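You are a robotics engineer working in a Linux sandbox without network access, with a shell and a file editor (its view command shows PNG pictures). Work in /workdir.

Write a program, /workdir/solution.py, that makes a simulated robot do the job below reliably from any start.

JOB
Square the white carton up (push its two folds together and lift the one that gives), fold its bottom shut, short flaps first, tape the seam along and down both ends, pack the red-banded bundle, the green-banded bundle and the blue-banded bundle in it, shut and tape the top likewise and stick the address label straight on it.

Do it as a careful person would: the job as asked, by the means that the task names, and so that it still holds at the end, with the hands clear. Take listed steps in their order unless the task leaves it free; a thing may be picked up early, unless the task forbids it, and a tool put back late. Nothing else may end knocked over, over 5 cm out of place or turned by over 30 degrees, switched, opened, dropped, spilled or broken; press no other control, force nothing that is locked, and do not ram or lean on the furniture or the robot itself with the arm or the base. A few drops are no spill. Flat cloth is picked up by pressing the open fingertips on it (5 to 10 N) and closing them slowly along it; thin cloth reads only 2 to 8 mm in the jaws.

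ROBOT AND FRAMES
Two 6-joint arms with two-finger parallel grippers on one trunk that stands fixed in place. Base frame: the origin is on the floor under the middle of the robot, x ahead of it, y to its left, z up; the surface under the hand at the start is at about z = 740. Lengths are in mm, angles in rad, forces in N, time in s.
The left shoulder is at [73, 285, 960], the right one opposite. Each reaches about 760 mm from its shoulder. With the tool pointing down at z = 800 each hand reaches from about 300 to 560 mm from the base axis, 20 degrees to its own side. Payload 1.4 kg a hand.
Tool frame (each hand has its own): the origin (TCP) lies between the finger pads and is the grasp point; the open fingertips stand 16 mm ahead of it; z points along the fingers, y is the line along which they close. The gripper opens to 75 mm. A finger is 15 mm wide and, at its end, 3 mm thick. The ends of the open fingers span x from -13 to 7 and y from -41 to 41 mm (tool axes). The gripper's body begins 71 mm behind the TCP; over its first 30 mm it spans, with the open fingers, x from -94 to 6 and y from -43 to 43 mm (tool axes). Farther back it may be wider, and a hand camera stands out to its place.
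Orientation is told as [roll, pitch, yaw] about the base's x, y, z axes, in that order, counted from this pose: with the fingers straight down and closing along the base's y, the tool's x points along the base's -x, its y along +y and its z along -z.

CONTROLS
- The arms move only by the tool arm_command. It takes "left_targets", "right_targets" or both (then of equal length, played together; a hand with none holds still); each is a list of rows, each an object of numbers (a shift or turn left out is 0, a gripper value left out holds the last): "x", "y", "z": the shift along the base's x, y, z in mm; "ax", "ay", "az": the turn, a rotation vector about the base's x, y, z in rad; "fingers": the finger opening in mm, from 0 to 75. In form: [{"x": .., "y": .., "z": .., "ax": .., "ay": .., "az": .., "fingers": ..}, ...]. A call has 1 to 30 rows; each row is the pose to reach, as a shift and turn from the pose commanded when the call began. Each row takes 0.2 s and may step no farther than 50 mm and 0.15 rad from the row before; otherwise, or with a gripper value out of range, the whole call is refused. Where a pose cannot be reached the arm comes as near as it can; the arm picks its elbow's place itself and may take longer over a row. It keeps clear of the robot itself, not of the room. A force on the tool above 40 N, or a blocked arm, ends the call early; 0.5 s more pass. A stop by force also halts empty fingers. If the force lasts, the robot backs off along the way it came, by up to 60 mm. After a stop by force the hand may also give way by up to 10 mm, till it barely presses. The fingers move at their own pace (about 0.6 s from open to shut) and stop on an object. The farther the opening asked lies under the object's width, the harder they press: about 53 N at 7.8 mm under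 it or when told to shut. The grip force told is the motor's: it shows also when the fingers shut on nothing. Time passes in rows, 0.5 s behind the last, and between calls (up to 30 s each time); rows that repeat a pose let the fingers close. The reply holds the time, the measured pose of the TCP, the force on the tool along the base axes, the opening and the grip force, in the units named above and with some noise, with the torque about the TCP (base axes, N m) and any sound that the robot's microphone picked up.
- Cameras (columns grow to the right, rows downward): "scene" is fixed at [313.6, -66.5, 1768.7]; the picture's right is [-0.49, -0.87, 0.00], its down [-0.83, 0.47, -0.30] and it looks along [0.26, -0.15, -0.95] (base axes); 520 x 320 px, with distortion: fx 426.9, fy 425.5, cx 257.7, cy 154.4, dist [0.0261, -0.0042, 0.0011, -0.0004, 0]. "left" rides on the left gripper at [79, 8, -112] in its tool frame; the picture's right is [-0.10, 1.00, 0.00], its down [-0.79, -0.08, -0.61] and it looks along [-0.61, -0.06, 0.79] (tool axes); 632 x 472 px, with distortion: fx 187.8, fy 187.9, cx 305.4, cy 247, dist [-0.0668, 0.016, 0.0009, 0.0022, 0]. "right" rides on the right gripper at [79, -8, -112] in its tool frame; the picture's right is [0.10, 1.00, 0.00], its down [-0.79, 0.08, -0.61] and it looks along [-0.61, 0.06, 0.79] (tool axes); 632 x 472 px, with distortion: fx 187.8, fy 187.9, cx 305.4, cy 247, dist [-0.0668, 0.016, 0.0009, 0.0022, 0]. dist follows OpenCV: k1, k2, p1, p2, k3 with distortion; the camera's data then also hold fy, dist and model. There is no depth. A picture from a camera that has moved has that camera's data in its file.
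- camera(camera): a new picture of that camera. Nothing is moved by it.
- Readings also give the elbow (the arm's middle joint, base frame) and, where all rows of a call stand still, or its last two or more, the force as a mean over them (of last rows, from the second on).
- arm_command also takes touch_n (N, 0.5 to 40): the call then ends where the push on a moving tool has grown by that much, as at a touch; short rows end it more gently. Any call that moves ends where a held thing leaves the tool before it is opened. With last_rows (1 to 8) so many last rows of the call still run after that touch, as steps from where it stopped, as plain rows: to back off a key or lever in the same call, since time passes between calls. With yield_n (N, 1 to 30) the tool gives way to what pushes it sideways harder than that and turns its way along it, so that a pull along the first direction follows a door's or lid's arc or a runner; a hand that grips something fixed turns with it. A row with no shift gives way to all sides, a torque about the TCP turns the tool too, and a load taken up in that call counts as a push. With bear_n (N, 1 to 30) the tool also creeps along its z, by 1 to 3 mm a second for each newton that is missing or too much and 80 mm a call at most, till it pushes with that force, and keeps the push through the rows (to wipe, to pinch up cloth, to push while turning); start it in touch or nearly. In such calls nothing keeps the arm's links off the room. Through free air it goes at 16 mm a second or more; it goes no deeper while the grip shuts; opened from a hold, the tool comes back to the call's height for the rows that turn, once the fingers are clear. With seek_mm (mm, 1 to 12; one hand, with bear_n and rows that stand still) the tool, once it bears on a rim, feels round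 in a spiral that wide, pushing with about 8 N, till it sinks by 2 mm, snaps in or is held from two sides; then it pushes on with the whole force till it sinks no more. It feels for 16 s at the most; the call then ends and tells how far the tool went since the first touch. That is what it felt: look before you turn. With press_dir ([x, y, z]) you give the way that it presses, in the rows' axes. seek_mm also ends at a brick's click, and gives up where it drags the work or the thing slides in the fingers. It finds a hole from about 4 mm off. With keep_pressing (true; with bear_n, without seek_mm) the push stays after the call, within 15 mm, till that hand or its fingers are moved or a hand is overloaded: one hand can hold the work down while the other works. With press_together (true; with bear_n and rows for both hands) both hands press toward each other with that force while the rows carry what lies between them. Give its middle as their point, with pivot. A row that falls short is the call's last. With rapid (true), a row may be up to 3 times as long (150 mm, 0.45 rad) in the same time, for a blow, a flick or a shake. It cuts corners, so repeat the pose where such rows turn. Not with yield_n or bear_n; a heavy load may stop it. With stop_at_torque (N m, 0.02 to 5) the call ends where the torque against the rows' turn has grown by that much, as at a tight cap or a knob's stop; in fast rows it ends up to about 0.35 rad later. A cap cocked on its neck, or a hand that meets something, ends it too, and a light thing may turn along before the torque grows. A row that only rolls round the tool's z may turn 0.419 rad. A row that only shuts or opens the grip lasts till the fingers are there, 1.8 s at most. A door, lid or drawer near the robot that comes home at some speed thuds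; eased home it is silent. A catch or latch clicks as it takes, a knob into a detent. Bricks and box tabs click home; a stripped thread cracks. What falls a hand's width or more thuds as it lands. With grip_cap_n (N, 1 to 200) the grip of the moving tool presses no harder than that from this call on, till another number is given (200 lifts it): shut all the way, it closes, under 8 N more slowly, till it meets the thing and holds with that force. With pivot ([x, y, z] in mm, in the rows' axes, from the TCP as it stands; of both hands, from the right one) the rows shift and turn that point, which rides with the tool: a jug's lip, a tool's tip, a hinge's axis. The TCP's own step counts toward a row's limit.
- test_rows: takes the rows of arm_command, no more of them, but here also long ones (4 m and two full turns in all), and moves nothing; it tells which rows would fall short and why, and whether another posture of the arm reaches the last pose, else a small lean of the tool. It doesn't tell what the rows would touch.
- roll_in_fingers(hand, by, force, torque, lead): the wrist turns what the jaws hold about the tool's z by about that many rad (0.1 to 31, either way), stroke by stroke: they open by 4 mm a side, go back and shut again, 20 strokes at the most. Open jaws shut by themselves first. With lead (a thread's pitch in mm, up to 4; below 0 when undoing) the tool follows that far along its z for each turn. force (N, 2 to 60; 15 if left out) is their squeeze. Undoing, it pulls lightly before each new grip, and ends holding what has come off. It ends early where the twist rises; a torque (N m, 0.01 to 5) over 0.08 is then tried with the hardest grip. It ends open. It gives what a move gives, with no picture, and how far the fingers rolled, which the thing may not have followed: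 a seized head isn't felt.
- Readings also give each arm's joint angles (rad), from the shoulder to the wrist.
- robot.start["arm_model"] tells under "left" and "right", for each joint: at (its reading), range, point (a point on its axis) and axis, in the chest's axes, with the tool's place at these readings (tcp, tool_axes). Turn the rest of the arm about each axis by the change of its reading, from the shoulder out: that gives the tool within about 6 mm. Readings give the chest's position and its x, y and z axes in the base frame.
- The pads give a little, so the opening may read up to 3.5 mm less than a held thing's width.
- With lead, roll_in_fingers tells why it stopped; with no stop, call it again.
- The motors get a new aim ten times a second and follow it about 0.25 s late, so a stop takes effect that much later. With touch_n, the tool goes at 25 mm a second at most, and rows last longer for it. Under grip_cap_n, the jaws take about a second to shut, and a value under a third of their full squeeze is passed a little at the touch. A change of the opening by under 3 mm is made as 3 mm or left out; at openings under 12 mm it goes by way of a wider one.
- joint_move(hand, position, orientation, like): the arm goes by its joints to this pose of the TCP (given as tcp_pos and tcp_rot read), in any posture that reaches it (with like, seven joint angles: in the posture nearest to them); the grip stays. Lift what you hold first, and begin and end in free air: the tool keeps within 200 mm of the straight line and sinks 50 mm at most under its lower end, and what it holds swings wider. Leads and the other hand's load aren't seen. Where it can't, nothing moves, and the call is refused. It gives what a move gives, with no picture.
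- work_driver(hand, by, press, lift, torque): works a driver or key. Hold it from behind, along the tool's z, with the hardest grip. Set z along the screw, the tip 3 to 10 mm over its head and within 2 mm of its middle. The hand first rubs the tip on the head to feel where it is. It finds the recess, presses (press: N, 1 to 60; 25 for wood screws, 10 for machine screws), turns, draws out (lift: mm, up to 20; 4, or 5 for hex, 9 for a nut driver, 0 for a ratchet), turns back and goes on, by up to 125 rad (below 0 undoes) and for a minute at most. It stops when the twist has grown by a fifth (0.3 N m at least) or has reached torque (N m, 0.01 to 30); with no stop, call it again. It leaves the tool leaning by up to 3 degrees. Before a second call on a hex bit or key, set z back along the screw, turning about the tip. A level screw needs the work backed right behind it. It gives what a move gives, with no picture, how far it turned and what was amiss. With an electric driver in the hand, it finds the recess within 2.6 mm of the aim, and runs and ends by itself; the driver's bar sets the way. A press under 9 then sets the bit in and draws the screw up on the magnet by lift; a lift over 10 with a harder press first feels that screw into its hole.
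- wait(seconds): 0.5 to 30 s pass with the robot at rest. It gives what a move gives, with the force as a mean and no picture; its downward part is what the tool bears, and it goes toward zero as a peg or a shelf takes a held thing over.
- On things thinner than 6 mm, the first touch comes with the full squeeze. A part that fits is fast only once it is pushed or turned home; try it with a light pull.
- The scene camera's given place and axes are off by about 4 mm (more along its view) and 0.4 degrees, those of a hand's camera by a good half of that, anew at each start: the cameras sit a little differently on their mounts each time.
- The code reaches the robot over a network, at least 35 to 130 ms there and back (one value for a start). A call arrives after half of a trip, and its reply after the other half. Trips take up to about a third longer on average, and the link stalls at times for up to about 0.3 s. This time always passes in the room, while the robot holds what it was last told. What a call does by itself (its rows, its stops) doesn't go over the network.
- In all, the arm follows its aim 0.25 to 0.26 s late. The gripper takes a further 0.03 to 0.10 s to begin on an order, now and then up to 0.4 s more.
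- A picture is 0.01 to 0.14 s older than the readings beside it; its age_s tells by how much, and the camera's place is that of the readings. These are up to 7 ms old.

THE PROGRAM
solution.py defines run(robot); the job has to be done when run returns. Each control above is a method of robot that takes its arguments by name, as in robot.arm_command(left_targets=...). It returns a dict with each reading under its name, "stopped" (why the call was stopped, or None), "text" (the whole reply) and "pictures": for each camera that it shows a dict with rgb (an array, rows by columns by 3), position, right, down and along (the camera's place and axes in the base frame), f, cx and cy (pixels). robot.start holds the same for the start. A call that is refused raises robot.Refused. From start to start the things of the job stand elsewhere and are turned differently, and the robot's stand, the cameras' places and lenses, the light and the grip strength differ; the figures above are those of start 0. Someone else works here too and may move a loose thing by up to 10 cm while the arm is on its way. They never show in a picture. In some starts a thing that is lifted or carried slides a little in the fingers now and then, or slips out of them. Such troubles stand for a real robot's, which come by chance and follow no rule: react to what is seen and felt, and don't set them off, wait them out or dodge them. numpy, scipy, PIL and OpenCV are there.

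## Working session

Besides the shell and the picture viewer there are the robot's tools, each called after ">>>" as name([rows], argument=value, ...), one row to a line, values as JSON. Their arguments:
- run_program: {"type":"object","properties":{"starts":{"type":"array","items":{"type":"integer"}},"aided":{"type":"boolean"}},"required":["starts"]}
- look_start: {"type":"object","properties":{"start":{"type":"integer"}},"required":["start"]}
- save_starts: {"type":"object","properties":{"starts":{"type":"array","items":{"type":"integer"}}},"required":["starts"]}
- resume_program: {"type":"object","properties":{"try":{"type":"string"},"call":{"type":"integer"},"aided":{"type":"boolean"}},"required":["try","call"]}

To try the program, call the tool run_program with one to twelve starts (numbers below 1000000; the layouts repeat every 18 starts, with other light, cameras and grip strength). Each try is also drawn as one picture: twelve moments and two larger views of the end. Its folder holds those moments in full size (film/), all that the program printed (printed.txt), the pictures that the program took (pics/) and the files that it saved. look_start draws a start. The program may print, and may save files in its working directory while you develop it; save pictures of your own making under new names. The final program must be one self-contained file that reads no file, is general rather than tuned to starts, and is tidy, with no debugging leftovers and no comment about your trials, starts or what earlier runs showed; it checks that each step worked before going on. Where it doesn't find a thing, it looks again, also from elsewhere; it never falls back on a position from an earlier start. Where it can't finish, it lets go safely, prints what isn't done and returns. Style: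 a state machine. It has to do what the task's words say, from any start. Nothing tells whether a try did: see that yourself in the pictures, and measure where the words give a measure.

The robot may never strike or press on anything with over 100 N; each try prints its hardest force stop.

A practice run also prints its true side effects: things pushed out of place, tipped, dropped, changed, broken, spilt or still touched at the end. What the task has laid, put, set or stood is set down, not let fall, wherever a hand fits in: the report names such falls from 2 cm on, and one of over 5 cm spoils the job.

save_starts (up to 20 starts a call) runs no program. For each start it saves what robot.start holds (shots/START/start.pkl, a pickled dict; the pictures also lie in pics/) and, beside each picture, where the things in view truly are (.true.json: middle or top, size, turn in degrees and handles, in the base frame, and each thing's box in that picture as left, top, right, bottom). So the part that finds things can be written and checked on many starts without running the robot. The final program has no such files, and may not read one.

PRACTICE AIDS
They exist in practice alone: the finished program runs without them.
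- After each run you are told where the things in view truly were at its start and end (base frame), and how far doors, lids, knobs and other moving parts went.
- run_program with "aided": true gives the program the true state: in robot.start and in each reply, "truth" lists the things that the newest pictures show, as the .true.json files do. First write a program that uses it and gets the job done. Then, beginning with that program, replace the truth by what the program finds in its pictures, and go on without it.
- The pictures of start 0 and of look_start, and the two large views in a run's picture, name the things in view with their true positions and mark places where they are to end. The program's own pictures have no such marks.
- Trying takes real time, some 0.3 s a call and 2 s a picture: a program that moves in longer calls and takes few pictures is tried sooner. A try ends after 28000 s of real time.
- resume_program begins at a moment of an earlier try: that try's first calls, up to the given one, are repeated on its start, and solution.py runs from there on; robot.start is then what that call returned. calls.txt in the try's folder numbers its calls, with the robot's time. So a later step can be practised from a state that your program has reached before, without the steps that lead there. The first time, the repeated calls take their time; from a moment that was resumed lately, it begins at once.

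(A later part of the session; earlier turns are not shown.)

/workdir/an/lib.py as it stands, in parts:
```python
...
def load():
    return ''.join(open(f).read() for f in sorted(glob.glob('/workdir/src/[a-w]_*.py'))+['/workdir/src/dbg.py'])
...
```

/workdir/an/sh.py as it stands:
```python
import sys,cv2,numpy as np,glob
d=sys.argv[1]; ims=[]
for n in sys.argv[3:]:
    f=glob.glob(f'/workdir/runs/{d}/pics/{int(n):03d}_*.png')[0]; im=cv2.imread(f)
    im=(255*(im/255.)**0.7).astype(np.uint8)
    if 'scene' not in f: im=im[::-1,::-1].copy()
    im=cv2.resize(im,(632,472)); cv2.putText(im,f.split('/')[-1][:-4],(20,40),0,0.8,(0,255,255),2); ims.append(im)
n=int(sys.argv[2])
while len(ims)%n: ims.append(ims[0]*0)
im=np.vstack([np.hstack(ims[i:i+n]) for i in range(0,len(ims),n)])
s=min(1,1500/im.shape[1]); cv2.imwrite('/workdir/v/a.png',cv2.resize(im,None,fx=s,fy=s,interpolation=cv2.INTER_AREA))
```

```bash
cd /workdir; for n in 223 225 226; do ls runs/126_start$n/pics | grep png | tail -52 | sed 's/.png//;s/_right/r/;s/_left/l/' | tr '\n' ' '; echo; done; ls runs/126_start226/pics | grep png | tail -14 | cut -c1-3 | xargs python3 an/sh.py 126_start226 4; cat src/l_gun.py
```

```text
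457r 459r 461r 464r 467r 471r 476r 478r 499r 501r 519r 521r 540r 542r 560r 562r 581r 583r 600r 603r 622r 624r 642r 644r 662r 664r 683r 685r 705r 707r 724r 726r 742r 744r 762r 764r 783r 785r 804r 807r 824r 827r 844r 846r 864r 866r 885r 887r 907r 909r 925r 927r 
000l 000r 000_scene 002l 004r 007r 009r 011r 014r 017r 020r 022r 024r 027r 029r 032r 034r 037r 039r 042r 046l 048l 051l 053l 056l 058l 061l 064l 066l 069l 073r 076r 078r 080r 083r 085r 089l 102l 105r 119r 123l 132r 135r 147r 155l 158l 166r 168r 183r 192l 
276r 279r 281r 289r 305r 312l 331r 333r 341r 343r 345r 347r 354r 356r 363r 365r 371r 380r 382r 384r 386r 388r 390r 392r 397r 399r 401r 403r 405r 407r 409r 414r 416r 418r 420r 422r 424r 426r 430r 433r 435r 437r 439r 441r 443r 447r 449r 451r 453r 456r 458r 460r 


# ---------------------------------------------------------------- handling the tape gun

GUN_MIDDLE = Pose([-31.4, -6.2, 0])
GUN_BALLS = np.array([(*about(Z, k * 60 * DEG) @ (26 * X), 30) for k in range(6)]
                     + [(110, -62, z, 13) for z in (-16, 0, 16)] + [(70, -35, z, 18) for z in (-12, 12)]
                     + [(x, -24, 0, 16) for x in range(-70, -181, -22)])
WORKING_GRIPS = grid((-80, -88), (-6, -3, 0, 4), (0, -10, 10), [0])
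OTHER_GRIPS = grid((-80, -92, -105, -120, -140, -165), span(40, 10), (0, -10, 10, -20, 20, -30, 30), (0, 180))


def gun_grip(x=-86, tilt=0, roll=0, spin=0):
    """A grip of the gun's handle from its upper side; without spin, the camera is toward the hub."""
    R = about(X, roll * DEG) @ about(Y, -tilt * DEG) @ axes(-Z, x=X) @ about(Z, spin * DEG)
    return Pose([x, -24, 0], R) @ Pose(4 * Z)


def gun_scores(job, poses, grips):
    """Scores grips of the gun where it lies, and the way down to them."""
    options = dict(opening=50, load=NO_LOAD, touching=True, ignore=('arm', 'gun'))
    return np.minimum(*(job.rate(job.right, poses @ grips + height * Z, **options) for height in (0, 50)))


def grip_worth(job, pose, rows):
    """Scores rows of gun_grip's arguments for taking the gun up; the nearer to square and to the hub, the better."""
    grips, balls = stack([gun_grip(*row) for row in rows]), hand_balls(50)
    centres = grips.at(balls[:, :3])
    room = (np.maximum(norm(centres[..., :2]) - 56, centres[..., 2] - 28) - balls[:, 3]).min(-1)    # to the roll
    score = np.minimum(np.minimum(gun_scores(job, pose, grips), (room - rows[:, 3] / 40) / 6), 0.8)
    return np.where(score > 0.1, score - np.abs(rows - [-84, -2, 0, 0]) @ [1 / 250, 1 / 200, 1 / 60, 0], -9)


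def gun_places(job):
    """Free places for the gun round its home, and how far each is from it; 1 is out of place."""
    changes = grid(span(132, 12), span(132, 12), np.arange(-24, 85, 6))
    places = slid(job.gun_home @ GUN_MIDDLE, changes) @ GUN_MIDDLE.inverse()
    cost = np.maximum(norm(changes[:, :2]) / 50, np.abs(changes[:, 2]) / 30) + norm(changes) / 1000
    points, home = places.at(GUN_BALLS[:, :3]), job.gun_home.at(GUN_BALLS[:, :3])
    beyond = job.table.local(points)[..., 0].max(-1) - job.table.local(home)[:, 0].max()
    room = job.table_room(points[:, :11], ('gun',))
    free = (room > min(25, room[cost.argmin()] - 3)) & (beyond < 25)
    return places[free], cost[free]


def find_gun(job):
    """Looks for the gun where it was last, and then all over the table. If it was moved there, so is its home."""
    last, lay_there = job.gun, 'gun body' in job.things
    shot = job.look_from(job.right, last.at(GUN.points[::4]), (220, 330), 0.75)
    pose, part = locate([shot], GUN, last, 125, 45, 12)
    if part < 0.45:
        pose, part = locate(overview(job), GUN, flat_pose(250, -500, 0, GUN_HEIGHT), (320, 300), 180, 14)
    if part < 0.4:
        raise Failed('the tape gun is lost')
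    job.note_gun(pose)
    if not job.gun_home or lay_there and last.gap(pose)[0] > 25:
        job.gun_home = pose @ last.inverse() @ (job.gun_home or last)


def check_hold(job):
    """Sees how the gun lies in the hand, and tells whether it is held well enough to be worked."""
    seen = job.see_hold(job.right, GUN, job.right.grasp, GUN_BALLS, (36, 30))
    return seen and seen.p[2] < 8 and -115 < seen.p[0] < -66


def see_gun(job):
    """The gun's pose as seen from the hand that stands over it."""
    pose, part = locate([job.shot(job.right)], GUN, job.gun, 30, 10, 6, rise=5)
    if part < 0.35:
        raise Failed('the tape gun is not where it was')
    return pose


def off_shelf(job, pose, grip):
    """The least shift along the table that brings the gun out from under the shelf."""
    shifts = grid(span(70, 10), span(70, 10), [0])
    room = (SHELF.distance((pose + shifts + 65 * Z).at(GUN_BALLS[:, :3])) - GUN_BALLS[:, 3]).min(-1)
    beyond = job.right.reach(pose @ grip + shifts + 25 * Z)[1] < -0.02
    return shifts[(3 * np.minimum(room, 20) - norm(shifts) - 1000 * beyond).argmax()]


def pick_gun(job, x, tilt, roll, spin):
    arm, grip = job.right, gun_grip(x, tilt, roll, spin)
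    job.travel(arm, job.gun @ grip + 55 * Z, 50)
    pose = see_gun(job)
    if spin:        # the hub is then seen edge on, which tells only how the gun lies sideways
        pose = pose @ Pose(pose.local(job.gun.p) * [1, 0, 1])
    if arm.reach(pose @ grip)[1] < -0.02:
        raise Failed('the tape gun lies beyond this grip')
    job.move(arm, pose @ grip + 35 * Z)
    job.settle(arm, 1.5)
    job.move(arm, pose @ grip, speed=60)
    job.settle(arm, 2)
    if arm.true_pose().p[2] > arm.aim.pose.p[2] + 5 or not 17 < job.grip(arm, 0) < 29:
        job.grip(arm, 50)
        job.shift(arm, 55 * Z)
        raise Failed('the tape gun was not gripped')
    job.take(arm, 'gun', gun_grip(x, tilt, 0, spin), GUN_BALLS, 4)
    out = off_shelf(job, pose, grip)
    job.follow({arm: [Step(pose @ grip + shift) for shift in (6 * Z, out + 6 * Z, out + 25 * Z)]}, 50)
    check_hold(job)


def lay_gun(job, goal):
    """Lays the gun down till the table bears it, and lets go."""
    arm = job.right
    out = off_shelf(job, goal, arm.grasp)
    job.travel(arm, goal @ arm.grasp + out + 42 * Z, margin=12, pace=0.7)
    check_hold(job)
    pose = goal @ arm.grasp
    job.move(arm, pose + out + 15 * Z)
    job.settle(arm, 3, 2)
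    job.follow({arm: [Step(pose + out + 5 * Z), Step(pose)]}, 40)
    job.move(arm, pose, push=-4.5 * Z, speed=40)
    job.grip(arm, 50)
    job.note_gun(goal)
    job.move(arm, pose + 55 * Z, speed=80)


def nearest_place(job, places, cost, hold):
    """The place of least cost at which the gun can be laid down with a hold, and that cost."""
    among = np.flatnonzero(job.right.reach(places @ hold)[1] > 0.04)
    among = among[np.argsort(cost[among])[:900]]
    score = gun_scores(job, places[among], hold)
    total = np.where(score > 0.25, cost[among] + 0.3 * np.maximum(0.8 - score, 0), 9)
    return (places[among[total.argmin()]], total.min()) if len(among) else (None, 9)


def draw_gun(job, shifts, worth):
    """Slides the gun by the best of some shifts, with the fingertips on its roll."""
    pose, options = job.gun, []
    for number in np.argsort(-np.asarray(worth))[:4]:
        spots = pose.at(grid(span(16, 16), span(16, 16), [27]))
        ease, tool = plan_draw(job, job.right, ('arm', 'gun'), spots, shifts[number])
        options.append((ease + worth[number], tool, shifts[number]))
    score, tool, shift = max(options, key=lambda option: option[0], default=(-9,) * 3)
    job.trace('draw gun', round(score, 2), shift)
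    if score < 0:
        raise Failed('the hand does not get at the tape gun')
    draw_along(job, job.right, tool, DRAW_OPENING, shift, 12)
    job.forget('gun')
    job.gun = pose + shift


def free_gun(job):
    """Draws the gun out from where no grip gets at its handle."""
    shifts = np.vstack([about(Z, np.arange(0, 360, 30) * DEG) @ (far * X) for far in (45, 75)])
    shifts = shifts[job.table_room((job.gun + shifts).at(GUN_BALLS[:11, :3]), ('gun',)) > 25]
    draw_gun(job, shifts, [max(grip_worth(job, job.gun + shift, WORKING_GRIPS).max(),
                               grip_worth(job, job.gun + shift, OTHER_GRIPS).max() - 0.3) - norm(shift) / 500
                           for shift in shifts])


def move_gun(job, places, cost):
    """Takes the gun with any grip that serves, and lays it at the best of some places. Tells whether one did."""
    worth, options = grip_worth(job, job.gun, OTHER_GRIPS), []
    for number in np.argsort(-worth)[:40]:
        if worth[number] > -9:
            goal, price = nearest_place(job, places, cost, gun_grip(*OTHER_GRIPS[number] * [1, 1, 0, 1]))
            options.append((price - worth[number], goal, OTHER_GRIPS[number]))
    price, goal, row = min(options, key=lambda option: option[0], default=(9, None, None))
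    job.trace('move gun', round(price, 2), row)
    if price < 5:
        pick_gun(job, *row)
        lay_gun(job, goal)
    return price < 5


def take_gun(job):
    """Takes the gun for taping; first it is turned, if the wrist does not reach round to that grip."""
    find_gun(job)
    worth = grip_worth(job, job.gun, WORKING_GRIPS)
    if worth.max() > 0.1:
        pick_gun(job, *WORKING_GRIPS[worth.argmax()])
        job.travel(job.right, job.carton.lid @ gun_pose(165, -30, 85) @ job.right.grasp, pace=0.7)
        if not check_hold(job):
            raise Failed('the tape gun has slid in the fingers')
        return tape
    places, cost = gun_places(job)
    among = np.flatnonzero(job.right.reach(places @ gun_grip(tilt=-2))[1] > 0.16)
    among = among[np.argsort(cost[among])[:300]]
    among = among[gun_scores(job, places[among], gun_grip(tilt=-2)) > 0.8]
    if not move_gun(job, places[among], cost[among]):
        free_gun(job)
    return take_gun


def put_gun_down(job):
    goal, price = nearest_place(job, *gun_places(job), job.right.grasp)
    if price > 5:
        raise Failed('there is no place for the tape gun')
    lay_gun(job, goal)
    return check_tape


def return_gun(job):
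    """Sees to it that the gun lies as it was found, or as nearly so as the hand gets it."""
    find_gun(job)
    shift, angle = (job.gun @ GUN_MIDDLE).gap(job.gun_home @ GUN_MIDDLE)
    off = max(shift / 50, angle / (30 * DEG))
    if off < 0.78 or job.visits[return_gun] > 3:
        return reach_label
    places, cost = gun_places(job)
    better = cost < off - 0.2
    if move_gun(job, places[better], cost[better]):
        return return_gun
    if angle > 24 * DEG:
        return reach_label
    home = (job.gun_home @ GUN_MIDDLE).p - (job.gun @ GUN_MIDDLE).p
    draw_gun(job, np.outer((1, 0.8, 0.6), home), (0.4, 0.3, 0.2))
    return return_gun
```

View /workdir/runs/126_start226/film.png

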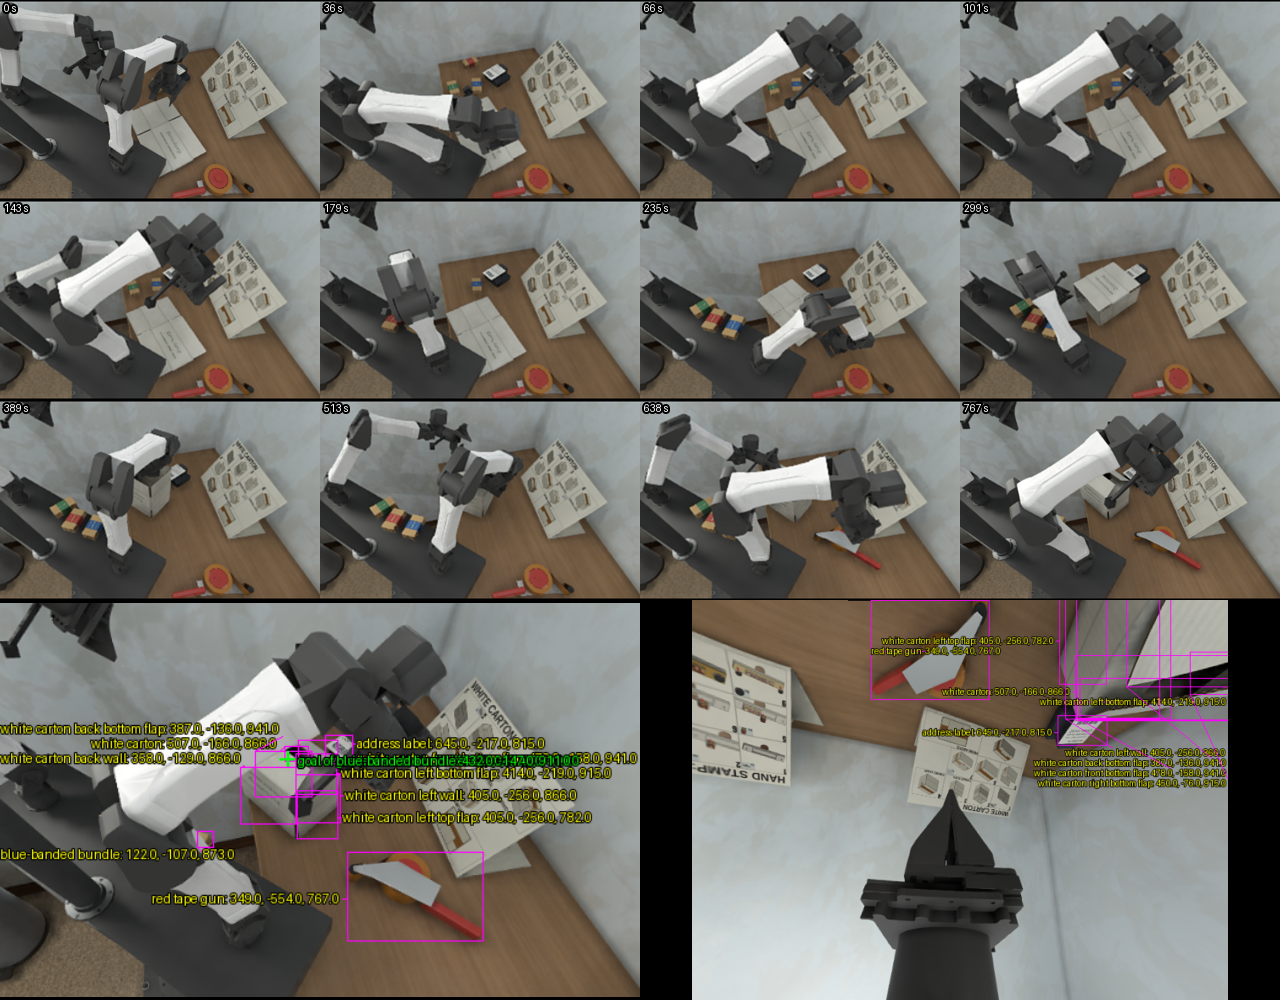

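View /workdir/runs/126_start223/film.png

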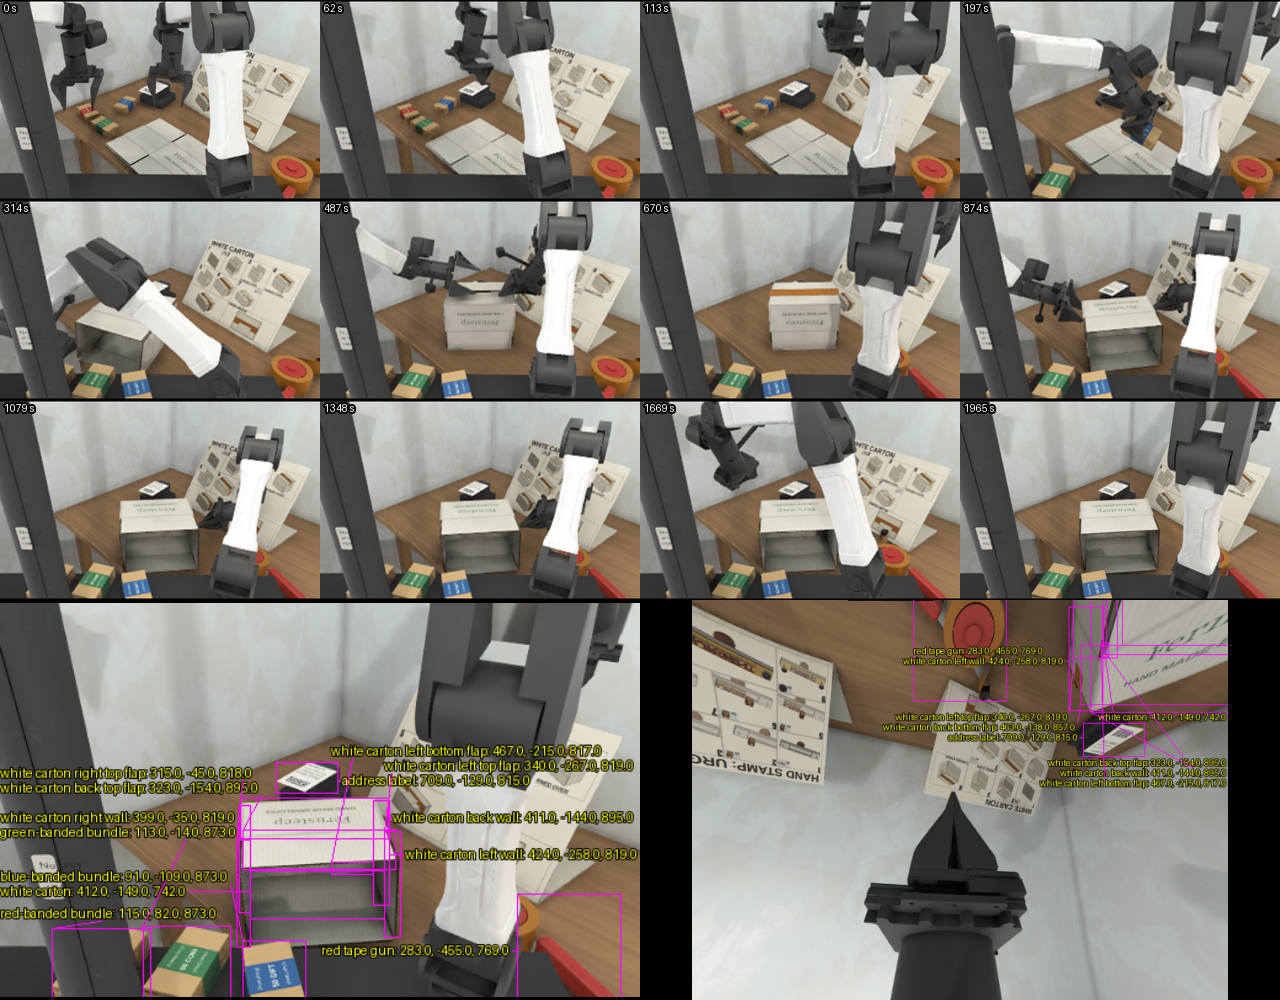

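```bash
cd /workdir && cat src/m_flip.py; grep -n "def review_carton" -B32 -A22 src/j_stand.py src/k_shut.py | cut -d- -f3- | head -90; python3 an/sh.py 126_start223 4 455 457 459 471 476 478 499 501 519 521 540 542 2>&1 | tail -1; ls runs/126_start223/pics | grep png | tail -66 | head -16 | tr '\n' ' '; awk '{print $1,$2,$4}' runs/126_start223/calls.txt | sed -n 470,500p | tr '\n' ';'
```

```text
# ---------------------------------------------------------------- turning the carton over

SPREAD, SQUEEZE = 54.0, 8.0


def rolling_path(carton, goal, angle):
    """The carton's poses as it is lifted, rolled about its length by an angle, and set down at a goal."""
    corners, end = carton_corners(carton.at(Pose())), goal @ Pose(R=about(X, -angle))
    parts = np.r_[0, np.linspace(0, 1, round(abs(angle) / (15 * DEG)) + 1), 1]
    poses = stack([carton.pose.toward(end, part) @ Pose(R=about(X, part * angle)) for part in parts])
    low = poses.at(corners)[..., 2].min(-1)
    lagging = np.minimum(low, (poses @ Pose(R=about(X, -0.16 * angle * parts))).at(corners)[..., 2].min(-1))
    return poses + (TABLE - np.r_[low[0], lagging[1:-1] - 20, low[-1]])[:, None] * Z


def plan_roll(job, carton, goal, angle):
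    """The score of a roll, the carton's path, and the poses of both tools along it.

    The spread left fingertips bear on the left wall and turn it; the right ones serve as a pivot.
    """
    path, own, ease = rolling_path(carton, goal, angle), carton.at(Pose()), dict(ignore=('arm', 'carton'))
    height, leans, options = own.balls()[:, 2].mean() / 2, span(30, 7.5) * DEG, []
    for roll in np.arange(0, 360, 15) * DEG:
        turns = about(Z, roll) @ READ_UPRIGHT @ about(Y, leans)
        grips = own.wall('left') @ placed([0, height, BOARD] + 9 * np.abs(np.sin(leans))[:, None] * Z, turns, TIP - 3 * X)
        scores = job.rate(job.left, path[:, None] @ grips, opening=SPREAD, **ease) - np.abs(leans) / 3
        if scores.max(1).min() > 0:
            chosen, score = job.sequence(scores, grips.R, 2.0)
            options.append((score, path @ grips[chosen]))
    if not options:
        return -9, path, None
    score, left = max(options, key=lambda option: option[0])
    along = path.R[len(path.p) // 2, :, 0]
    turns = TURNS[TURNS[:, :, 2] @ along < -0.75]
    right = placed((path @ own.wall('right')).at([0, height, BOARD + 2])[:, None], turns, TIP)
    scores = np.minimum(job.rate(job.right, right, opening=0, **ease),
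                        hand_room(own, Pose(10 * X) @ path.inverse()[:, None] @ right, 0) / 8).min(0)
    apart_from = right[[0, -1]] + 22 * path.R[[0, -1], None, :, 0]
    scores = np.minimum(scores, job.rate(job.right, apart_from, opening=0, **ease).min(0) + 0.25)
    best = (scores - 2 * np.maximum(0.87 + turns[:, :, 2] @ along, 0)).argmax()
    room = min((thing.distance(path.at(own.balls()[:, :3])).min() for name, thing in job.things.items()
                if not name.startswith('carton')))
    return min(score, scores[best], room / 25), path, {job.left: left, job.right: right[:, best]}


def carry_between(job, path, tools, fingers=(SPREAD, SPREAD)):
    """Squeezes the carton between both hands, takes it along a path, and lets go."""
    inward = {arm: arm.side * path.R[:, :, 0] for arm in tools}
    for arm in (job.right, job.left):
        job.travel(arm, tools[arm][0] + -22 * inward[arm][0], fingers[job.arms.index(arm)])
        job.settle(arm, 2)

    def hold(stages, force, gap=0, down=0):
        job.follow({arm: [Step(tools[arm][k] + -gap * inward[arm][k], force * inward[arm][k] - down * Z)
                          for k in stages] for arm in tools}, 70 if len(stages) > 1 else 40)
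        job.trace(stages[-1], force)
        return norm(job.left.true_pose().at(TIP) - job.right.true_pose().at(TIP))

    hold([0], 0, 2)
    hold([0], 3)
    for arm in tools:
        tools[arm] += np.clip(lag(arm) @ inward[arm][0], -10, 10) * inward[arm]
    width, last = hold([0], SQUEEZE), len(path.p) - 1
    for stage in range(1, last, 2):
        job.note_carton(job.carton.at(path[stage]))
        if hold([stage, min(stage + 1, last - 1)], SQUEEZE) < width - 25:
            hold([min(stage + 1, last - 1)], 0, 22)
            raise Failed('the carton has slipped from between the hands')
    hold([last], SQUEEZE, down=1)
    hold([last], 0)
    hold([last], 0, 24)
    job.note_carton(job.carton.at(path[last]))


def roll_carton(job, goal, angles):
    """Takes the carton between both hands, rolls it over about its length and sets it down near a goal."""
    plans = []
    for change in grid((0, -20, -40, -60, -85), (0, 25), [0]):
        if max((plan[0] for plan in plans), default=0) < 0.45:
            plans += [plan_roll(job, job.carton, slid(goal, change), angle) for angle in angles]
    score, path, tools = max(plans, key=lambda plan: plan[0])
    job.trace('roll', np.round([plan[0] for plan in plans], 2), goal.p, path.p[-1])
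    if score < 0.05:
        raise Failed('the hands cannot turn the carton over here')
    carry_between(job, path, tools, (SPREAD, 0))


def plan_slide(job, goal):
    """The score of sliding the shut carton between both hands to a goal, its path, and the poses of both tools."""
    own, tools = job.carton.at(Pose()), {}
    path = stack([job.carton.pose.toward(goal, part) for part in np.linspace(0, 1, 4)])
    scores = [job.table_room(path[1:].at(grid(span(113, 38), span(78, 39), (-45, 0, 50))), ('carton',), 45).min() / 20]
    leans, spins, tilts = grid(np.arange(10, 81, 14), (0, 180), span(30, 15)).T * DEG
    for arm, side in zip(job.arms, SHORT) if scores[0] > 0 else ():
        wall, out = own.wall(side), SIDES[side]
        turns = about(Z, tilts) @ about(X, leans) @ axes(-Y, y=X) @ about(Z, spins)
        grips = placed(wall.at([0, 8, 12]), wall.R @ turns, TIP)
        gaps = hand_room(own, grips, SPREAD)
        grips += -gaps[:, None] * out
        poses = join(path[:, None] @ grips, path[[0, -1], None] @ (grips + 35 * out))
        score = np.minimum(job.rate(arm, poses, opening=SPREAD, ignore=('arm', 'carton')).min(0), gaps + 2)
        best = (np.minimum(score, 0.8) - np.abs(tilts) / 3 - np.abs(leans - 0.7) / 10).argmax()
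        tools[arm] = path @ grips[best]
        scores.append(score[best])
    return min(scores), path, tools


def turn_over(job):
    """Stands the carton on its taped bottom."""
    job.rest(job.left)
    goal = work_place(job, ON_BOTTOM) @ Pose(R=about(X, 0 if job.carton.taped else math.pi))
    up = job.carton.pose.R[2] * goal.R[2, 2]
    roll_carton(job, goal, (math.pi, -math.pi) if up[2] < -0.5 else [-math.pi / 2 * np.sign(up[1])])
    return review_carton


def review_carton(job):
    """Sees which side the carton has come to rest on; the less it has rolled since it was last known, the likelier."""
    def rated(pose, doubt):
        guess = job.carton.at(pose + (TABLE - carton_corners(job.carton.at(pose))[:, 2].min()) * Z)
        fits = (locate_carton(shot, guess, reach, {}) for shot in shots for reach in (34, 130))
        found = max(fits, key=lambda one: one[1])[0]
        return sum(locate_carton(shot, found, 24, {})[1] for shot in shots) - doubt, found

    job.rest(job.left)
    shots = [job.look_from(job.right, carton_corners(job.carton), (260, 380), 0.75, afresh) for afresh in (False, True)]
    roll, options = math.atan2(*job.carton.pose.R[2, 1:]), []
    for yaw, quarters in grid([0] if job.seams else (0, -60, 60), range(4 if job.seams else 2)):
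        rolled = wrap(quarters * math.pi / 2 - wrap(4 * roll) / 4)
        pose = Pose(job.carton.pose.p, about(Z, yaw_of(job.carton.pose) + yaw * DEG) @ about(X, roll + rolled))
        options.append(rated(pose, min(0.2 * rolled ** 2, 0.5) + abs(yaw) / 250))
    score, carton = max(options, key=lambda option: option[0])
    for axis, tilt in product((X, Y), (-13, -7, 7, 13)) if score < 1 and not job.seams else ():  # it may stand on a thing
        options.append(rated(carton.pose @ Pose(R=about(axis, tilt * DEG)), 0.25))
    carton = max(options, key=lambda option: option[0])[1]
    job.trace('review', np.round([option[0] for option in options], 2))
    upright = abs(carton.pose.R[2, 2]) > 0.5
    job.note_carton(carton.righted() if upright else carton)
    if job.seams and not (upright and job.carton.taped):
        return turn_over
    return line_up if upright else stand_up
IndexError: list index out of range
331_right.png 338_right.png 340_right.png 347_right.png 350_right.png 390_right.png 398_right.png 401_right.png 403_right.png 406_left.png 432_right.png 434_right.png 452_right.png 454_right.png 457_right.png 459_right.png 470 961.2 arm_command;471 962.0 arm_command;472 962.7 arm_command;473 966.5 arm_command;474 967.2 arm_command;475 968.4 arm_command;476 969.4 arm_command;477 970.8 arm_command;478 972.7 arm_command;479 974.8 arm_command;480 977.0 arm_command;481 978.5 arm_command;482 980.3 arm_command;483 981.7 arm_command;484 983.0 arm_command;485 986.2 arm_command;486 988.7 arm_command;487 988.7 camera;488 993.6 arm_command;489 993.6 camera;490 1008.3 arm_command;491 1009.0 arm_command;492 1012.8 arm_command;493 1013.6 arm_command;494 1014.7 arm_command;495 1015.7 arm_command;496 1017.0 arm_command;497 1018.8 arm_command;498 1021.0 arm_command;499 1023.1 arm_command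;500 1024.7 arm_command;
```

```bash
cd /workdir && python3 an/sh.py 126_start223 4 403 432 434 452 454 457 459 476 478 499 501 519; ls runs/126_start223/film; grep -h " roll \[" runs/12[12]_*/printed.txt | cut -c1-150 | head -30
```

```text
00_0s.png
01_62s.png
02_113s.png
03_197s.png
04_314s.png
05_487s.png
06_670s.png
07_874s.png
08_1079s.png
09_1348s.png
10_1669s.png
11_1965s.png
   [350] roll [0.78 0.49] [ 450.  -176.   793.5] [ 450.  -176.   793.5] | [ 477. -178.  866.] yaw -88  th 93 L90 R90 F90 B90 | l2,1,-1 r-1,1,-1
   [359] roll [0.83 0.41] [ 380.  -224.   793.5] [ 380.  -224.   793.5] | [ 377. -268.  866.] yaw -100  th 89 L90 R90 F90 B90 | l1,-1,-1 r0,1,-1
   [381] roll [0.83 0.49] [ 380.  -224.   793.5] [ 380.  -224.   793.5] | [ 395. -222.  793.] yaw -99  th 91 L-0 R0 F0 B1 | l3,-0,-2 r0,0,0
   [403] roll [0.83 0.41] [ 380.  -224.   793.5] [ 380.  -224.   793.5] | [ 388. -219.  866.] yaw -104  th 89 L90 R90 F90 B90 | l2,3,-0 r1,-0,-0
   [378] roll [0.1  0.41 0.34 0.3  0.45 0.41 0.68 0.39] [ 422.  -176.   793.5] [ 402.  -151.   793.5] | [ 424. -177.  866.] yaw -98  th 88 L90 R90 F90
   [459] roll [0.25 0.49] [ 408.  -224.   793.5] [ 408.  -224.   793.5] | [ 371. -260.  866.] yaw -96  th 93 L90 R90 F90 B90 | l2,1,-0 r0,0,-0
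   [369] roll [0.83 0.41] [ 450.  -164.   793.5] [ 450.  -164.   793.5] | [ 472. -168.  866.] yaw -88  th 93 L90 R90 F90 B90 | l-0,3,1 r0,2,-2
   [361] roll [0.14 0.46] [ 436.  -176.   793.5] [ 436.  -176.   793.5] | [ 437. -208.  866.] yaw -90  th 92 L90 R90 F90 B90 | l3,1,-1 r1,1,-0
   [451] roll [0.82 0.49] [ 464.  -164.   793.5] [ 464.  -164.   793.5] | [ 475. -170.  866.] yaw -87  th 93 L90 R90 F90 B90 | l2,-0,1 r1,1,-2
   [416] roll [0.23 0.54] [ 422.  -224.   793.5] [ 422.  -224.   793.5] | [ 391. -272.  866.] yaw -95  th 90 L90 R90 F90 B90 | l2,1,-1 r-1,3,-1
   [445] roll [0.7  0.49] [ 408.  -224.   793.5] [ 408.  -224.   793.5] | [ 376. -263.  866.] yaw -97  th 93 L90 R90 F90 B90 | l1,0,-1 r-2,1,-1
   [390] roll [0.6  0.49] [ 450.  -176.   793.5] [ 450.  -176.   793.5] | [ 462. -219.  866.] yaw -84  th 92 L90 R90 F90 B90 | l2,2,0 r1,2,-1
   [460] roll [0.83 0.41] [ 422.  -176.   793.5] [ 422.  -176.   793.5] | [ 426. -185.  866.] yaw -95  th 89 L90 R90 F90 B90 | l1,2,0 r-2,-1,-1
   [342] roll [0.64 0.49] [ 380.  -224.   793.5] [ 380.  -224.   793.5] | [ 392. -273.  866.] yaw -100  th 92 L90 R90 F90 B90 | l1,1,2 r-1,-0,-3
   [378] roll [0.83 0.49] [ 408.  -224.   793.5] [ 408.  -224.   793.5] | [ 376. -266.  866.] yaw -95  th 93 L90 R90 F90 B90 | l1,2,-0 r-1,-0,-2
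   [473] roll [0.58 0.49] [ 422.  -224.   793.5] [ 422.  -224.   793.5] | [ 368. -260.  866.] yaw -101  th 88 L90 R90 F90 B90 | l0,2,-1 r-1,1,-3
   [361] roll [-0.76 -0.76 -0.02 -0.02 -0.67 -0.67  0.05  0.05 -0.22 -0.22  0.05  0.05  0.05  0.05  0.05  0.05  0.05  0.05  0.05  0.05] [ 464.  -164. 
   [367] roll [-0.76 -0.76 -0.02 -0.02 -0.67 -0.67  0.11  0.11 -0.22 -0.22  0.11  0.11  0.11  0.11  0.11  0.11  0.11  0.11  0.11  0.11] [ 464.  -164. 
   [435] roll [0.12 0.49] [ 408.  -224.   793.5] [ 408.  -224.   793.5] | [ 378. -266.  866.] yaw -95  th 93 L90 R90 F90 B90 | l-1,4,0 r1,-1,1
   [403] roll [0.83 0.48] [ 464.  -164.   793.5] [ 464.  -164.   793.5] | [ 467. -162.  866.] yaw -88  th 88 L90 R90 F90 B90 | l2,3,1 r-1,-0,-1
   [437] roll [0.83 0.49] [ 464.  -176.   793.5] [ 464.  -176.   793.5] | [ 444. -199.  866.] yaw -92  th 88 L90 R90 F90 B90 | l1,0,1 r0,1,1
   [452] roll [0.83 0.49] [ 380.  -224.   793.5] [ 380.  -224.   793.5] | [ 395. -263.  866.] yaw -97  th 93 L90 R90 F90 B90 | l1,3,0 r-1,2,-2
   [460] roll [0.62 0.41] [ 408.  -224.   793.5] [ 408.  -224.   793.5] | [ 375. -251.  866.] yaw -96  th 90 L90 R90 F90 B90 | l-0,2,1 r-2,1,-1
   [451] roll [0.72 0.49] [ 464.  -176.   793.5] [ 464.  -176.   793.5] | [ 501. -192.  865.] yaw -81  th 93 L90 R90 F90 B90 | l2,2,1 r-1,2,-1
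```

View /workdir/v/a.png

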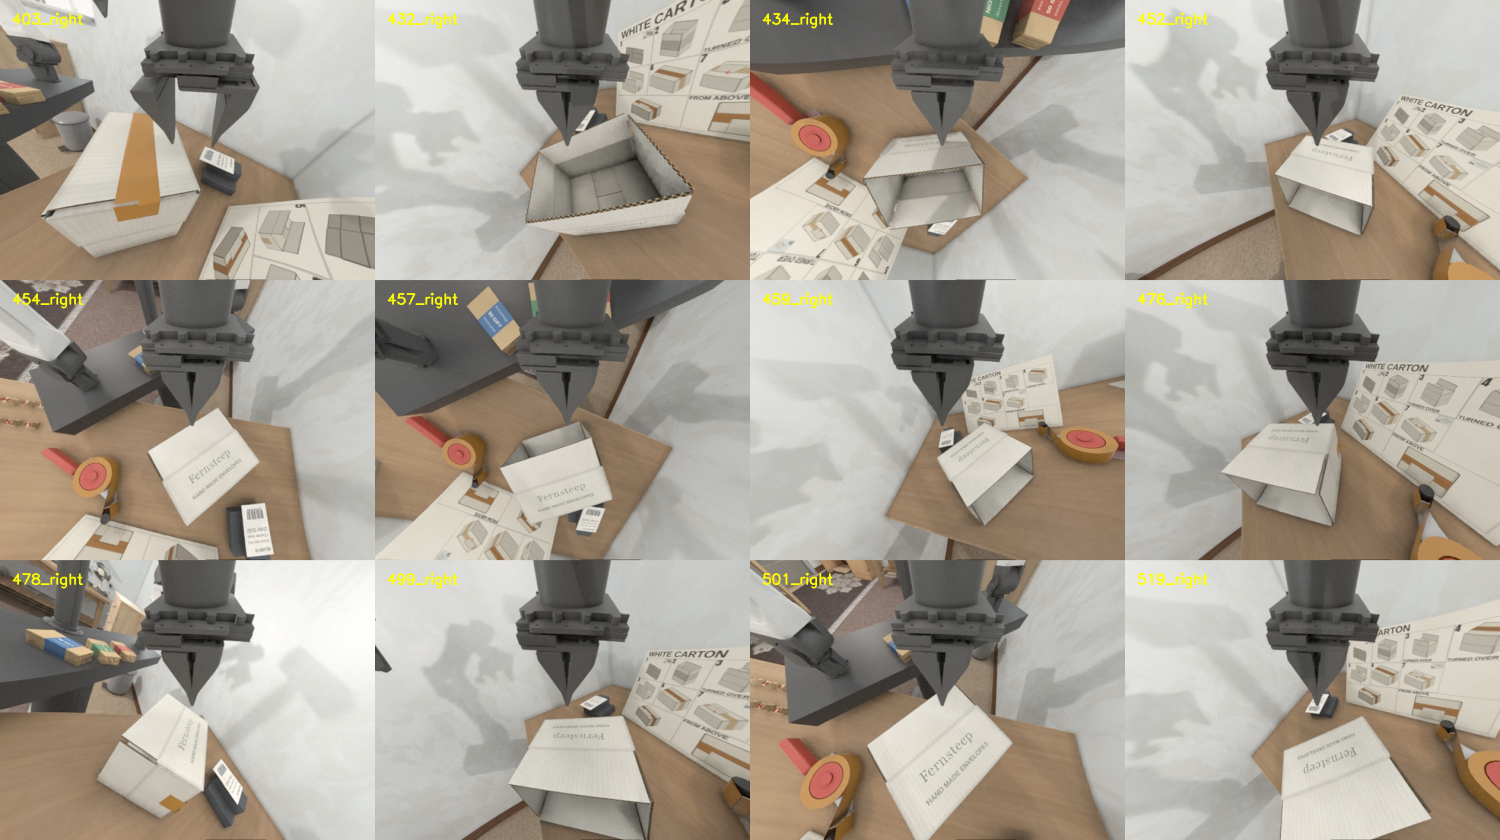

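```bash
cd /workdir && python3 - <<'E'
import cv2,json,numpy as np
for n,off,pts in (('432',(375,0),[(526,222),(543,150),(632,113),(692,189)]),('434',(750,0),[(983,162),(982,208),(890,228),(867,178)])):
    j=json.load(open(f'runs/126_start223/pics/{n}_right.json'))
    p=(np.array(pts,float)-off)/0.5934; p=np.array([631,471])-p
    K=np.array([[j['f'],0,j['cx']],[0,j['fy'],j['cy']],[0,0,1]]); O=np.array([(-76,112,0),(76,112,0),(76,-112,0),(-76,-112,0)],float)
    _,rs,ts,e=cv2.solvePnPGeneric(O,p,K,np.array(j['dist'],float),flags=cv2.SOLVEPNP_IPPE)
    C=np.array([j['right'],j['down'],j['along']]).T
    print(n,j['position'],np.round(C@ts[0].ravel()+j['position']),np.round((C@cv2.Rodrigues(rs[0])[0]).T,2).tolist(),e.ravel())
E
awk '{print $1,$2,$4}' runs/126_start223/calls.txt | sed -n 375,432p | tr '\n' ';'; echo; python3 an/sh.py 126_start225 4 123 132 135 147 155 158 166 168 183 192;  grep -A26 -- "-> shelve" runs/121_start171/printed.txt | grep -v "locate " | cut -c1-110 | head -30
```

```text
432 [328.7, -197.9, 1069.9] [ 446. -144.  911.] [[1.0, 0.0, -0.01], [-0.0, 1.0, -0.06], [0.01, 0.06, 1.0]] [ 2.53938338 46.64636751]
434 [224.4, -105.1, 1090.4] [ 440. -130.  924.] [[1.0, 0.03, 0.0], [-0.03, 1.0, -0.05], [-0.0, 0.05, 1.0]] [ 2.13966037 35.09933958]
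375 700.2 arm_command;376 702.5 arm_command;377 704.8 arm_command;378 707.2 arm_command;379 709.0 arm_command;380 711.0 arm_command;381 712.9 arm_command;382 714.3 arm_command;383 718.3 arm_command;384 721.2 arm_command;385 721.2 camera;386 727.6 arm_command;387 727.7 camera;388 744.9 arm_command;389 746.1 arm_command;390 749.2 arm_command;391 750.0 arm_command;392 751.2 arm_command;393 752.1 arm_command;394 753.3 arm_command;395 755.0 arm_command;396 757.2 arm_command;397 759.4 arm_command;398 760.9 arm_command;399 762.7 arm_command;400 764.2 arm_command;401 765.6 arm_command;402 769.6 arm_command;403 773.1 arm_command;404 773.1 camera;405 777.6 arm_command;406 777.6 camera;407 786.9 arm_command;408 787.0 camera;409 793.6 arm_command;410 793.6 camera;411 800.3 arm_command;412 800.4 camera;413 807.9 arm_command;414 809.9 arm_command;415 809.9 camera;416 817.2 arm_command;417 819.0 arm_command;418 819.0 camera;419 826.2 arm_command;420 828.6 arm_command;421 828.7 camera;422 830.0 arm_command;423 830.7 arm_command;424 835.1 arm_command;425 837.3 arm_command;426 837.4 camera;427 841.0 arm_command;428 841.1 camera;429 858.3 arm_command;430 859.0 arm_command;431 859.8 arm_command;432 864.0 arm_command;
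[68] -> shelve t=0 real=202
   [74] at the bundle | [ 324. -227.  747.] yaw -135 [ 0. -1. -0.] th 2 L0 R0 F0 B0 | l0,-0,2 r0,1,-1
[83] -> shelve t=0 real=234
   [89] at the bundle | [ 324. -227.  747.] yaw -135 [ 0. -1. -0.] th 2 L0 R0 F0 B0 | l-1,3,1 r1,2,-1
[98] -> shelve t=0 real=270
   [98] hook 1.93 [ 0.81 -0.15 -0.56] [ -41.91 -113.51    0.  ] 3 | [ 324. -227.  747.] yaw -135 [ 0. -1. -0.]
[109] -> shelve t=0 real=310
   [109] hook 1.16 [ 0.61  0.17 -0.77] [-120.91    4.57    0.  ] 9 | [ 324. -227.  747.] yaw -135 [ 0. -1. -0.
STOP 114 stopped in row 25 (right hand): the arm was blocked; the commanded pose is now the measured one
  FAIL 116 Stopped a move was cut short: stopped in row 25 (right hand): the arm was blocked; the commanded po
shelve: a move was cut short: stopped in row 25 (right hand): the arm was blocked; the commanded pose is now t
[119] -> shelve t=243 real=344
   [119] hook 1.12 [ 0.61  0.17 -0.77] [-120.92    4.47    0.  ] 9 | no box | l-0,-0,0 r2,-0,-0
  FAIL 121 Failed the green-banded bundle is not where it was at: shelve:1712 < bring_on:1698 < draw_nearer:16
shelve: the green-banded bundle is not where it was
[124] -> shelve t=258 real=368
   [129] at the bundle | [ 324. -227.  747.] yaw -135 [ 0. -1. -0.] th 2 L0 R0 F0 B0 | l-0,-0,0 r1,-1,2
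[138] -> shelve t=0 real=400
[138] -> place_flat t=0 real=400
   [140] flat [ 315.09 -228.93  740.  ] -135 -4.52 0.95 | [ 324. -227.  747.] yaw -135 [ 0. -1. -0.] th 2 L0 R
[144] -> place_flat t=303 real=426
   [146] flat [ 378.72 -173.89  740.  ] -109 1.0 0.95 | [ 386. -172.  747.] yaw -109 [ 0. -1. -0.] th 2 L0 R0 
[146] -> square_up t=0 real=437
   [153] 0 0 | [ 386. -172.  746.] yaw -109 [-0. -1.  0.] th 2 L0 R-0 F0 B0 | l-5,2,1 r8,0,2
   [154] 3 0 | [ 385. -177.  746.] yaw -109 [-0. -1. -0.] th 2 L0 R-0 F0 B0 | l4,1,1 r2,-0,-2
   [155] 6 0 | [ 385. -177.  746.] yaw -110 [-0. -1. -0.] th 2 L0 R-0 F0 B0 | l0,-0,0 r-0,0,-2
   [156] 12 0 | [ 385. -176.  746.] yaw -110 [-0. -1. -0.] th 2 L0 R-0 F0 B0 | l-1,-0,-0 r0,1,-3
   [157] 18 0 | [ 384. -176.  746.] yaw -110 [-0. -1. -0.] th 2 L0 R-0 F0 B0 | l-0,-0,0 r-1,1,-4
   [158] 18 4 | [ 384. -176.  747.] yaw -110 [-0. -1. -0.] th 3 L0 R-0 F0 B0 | l-0,0,0 r-1,2,-4
   [159] 18 12 | [ 385. -176.  751.] yaw -110 [-0. -1. -0.] th 6 L0 R-0 F0 B0 | l-0,0,0 r-2,2,-6
```

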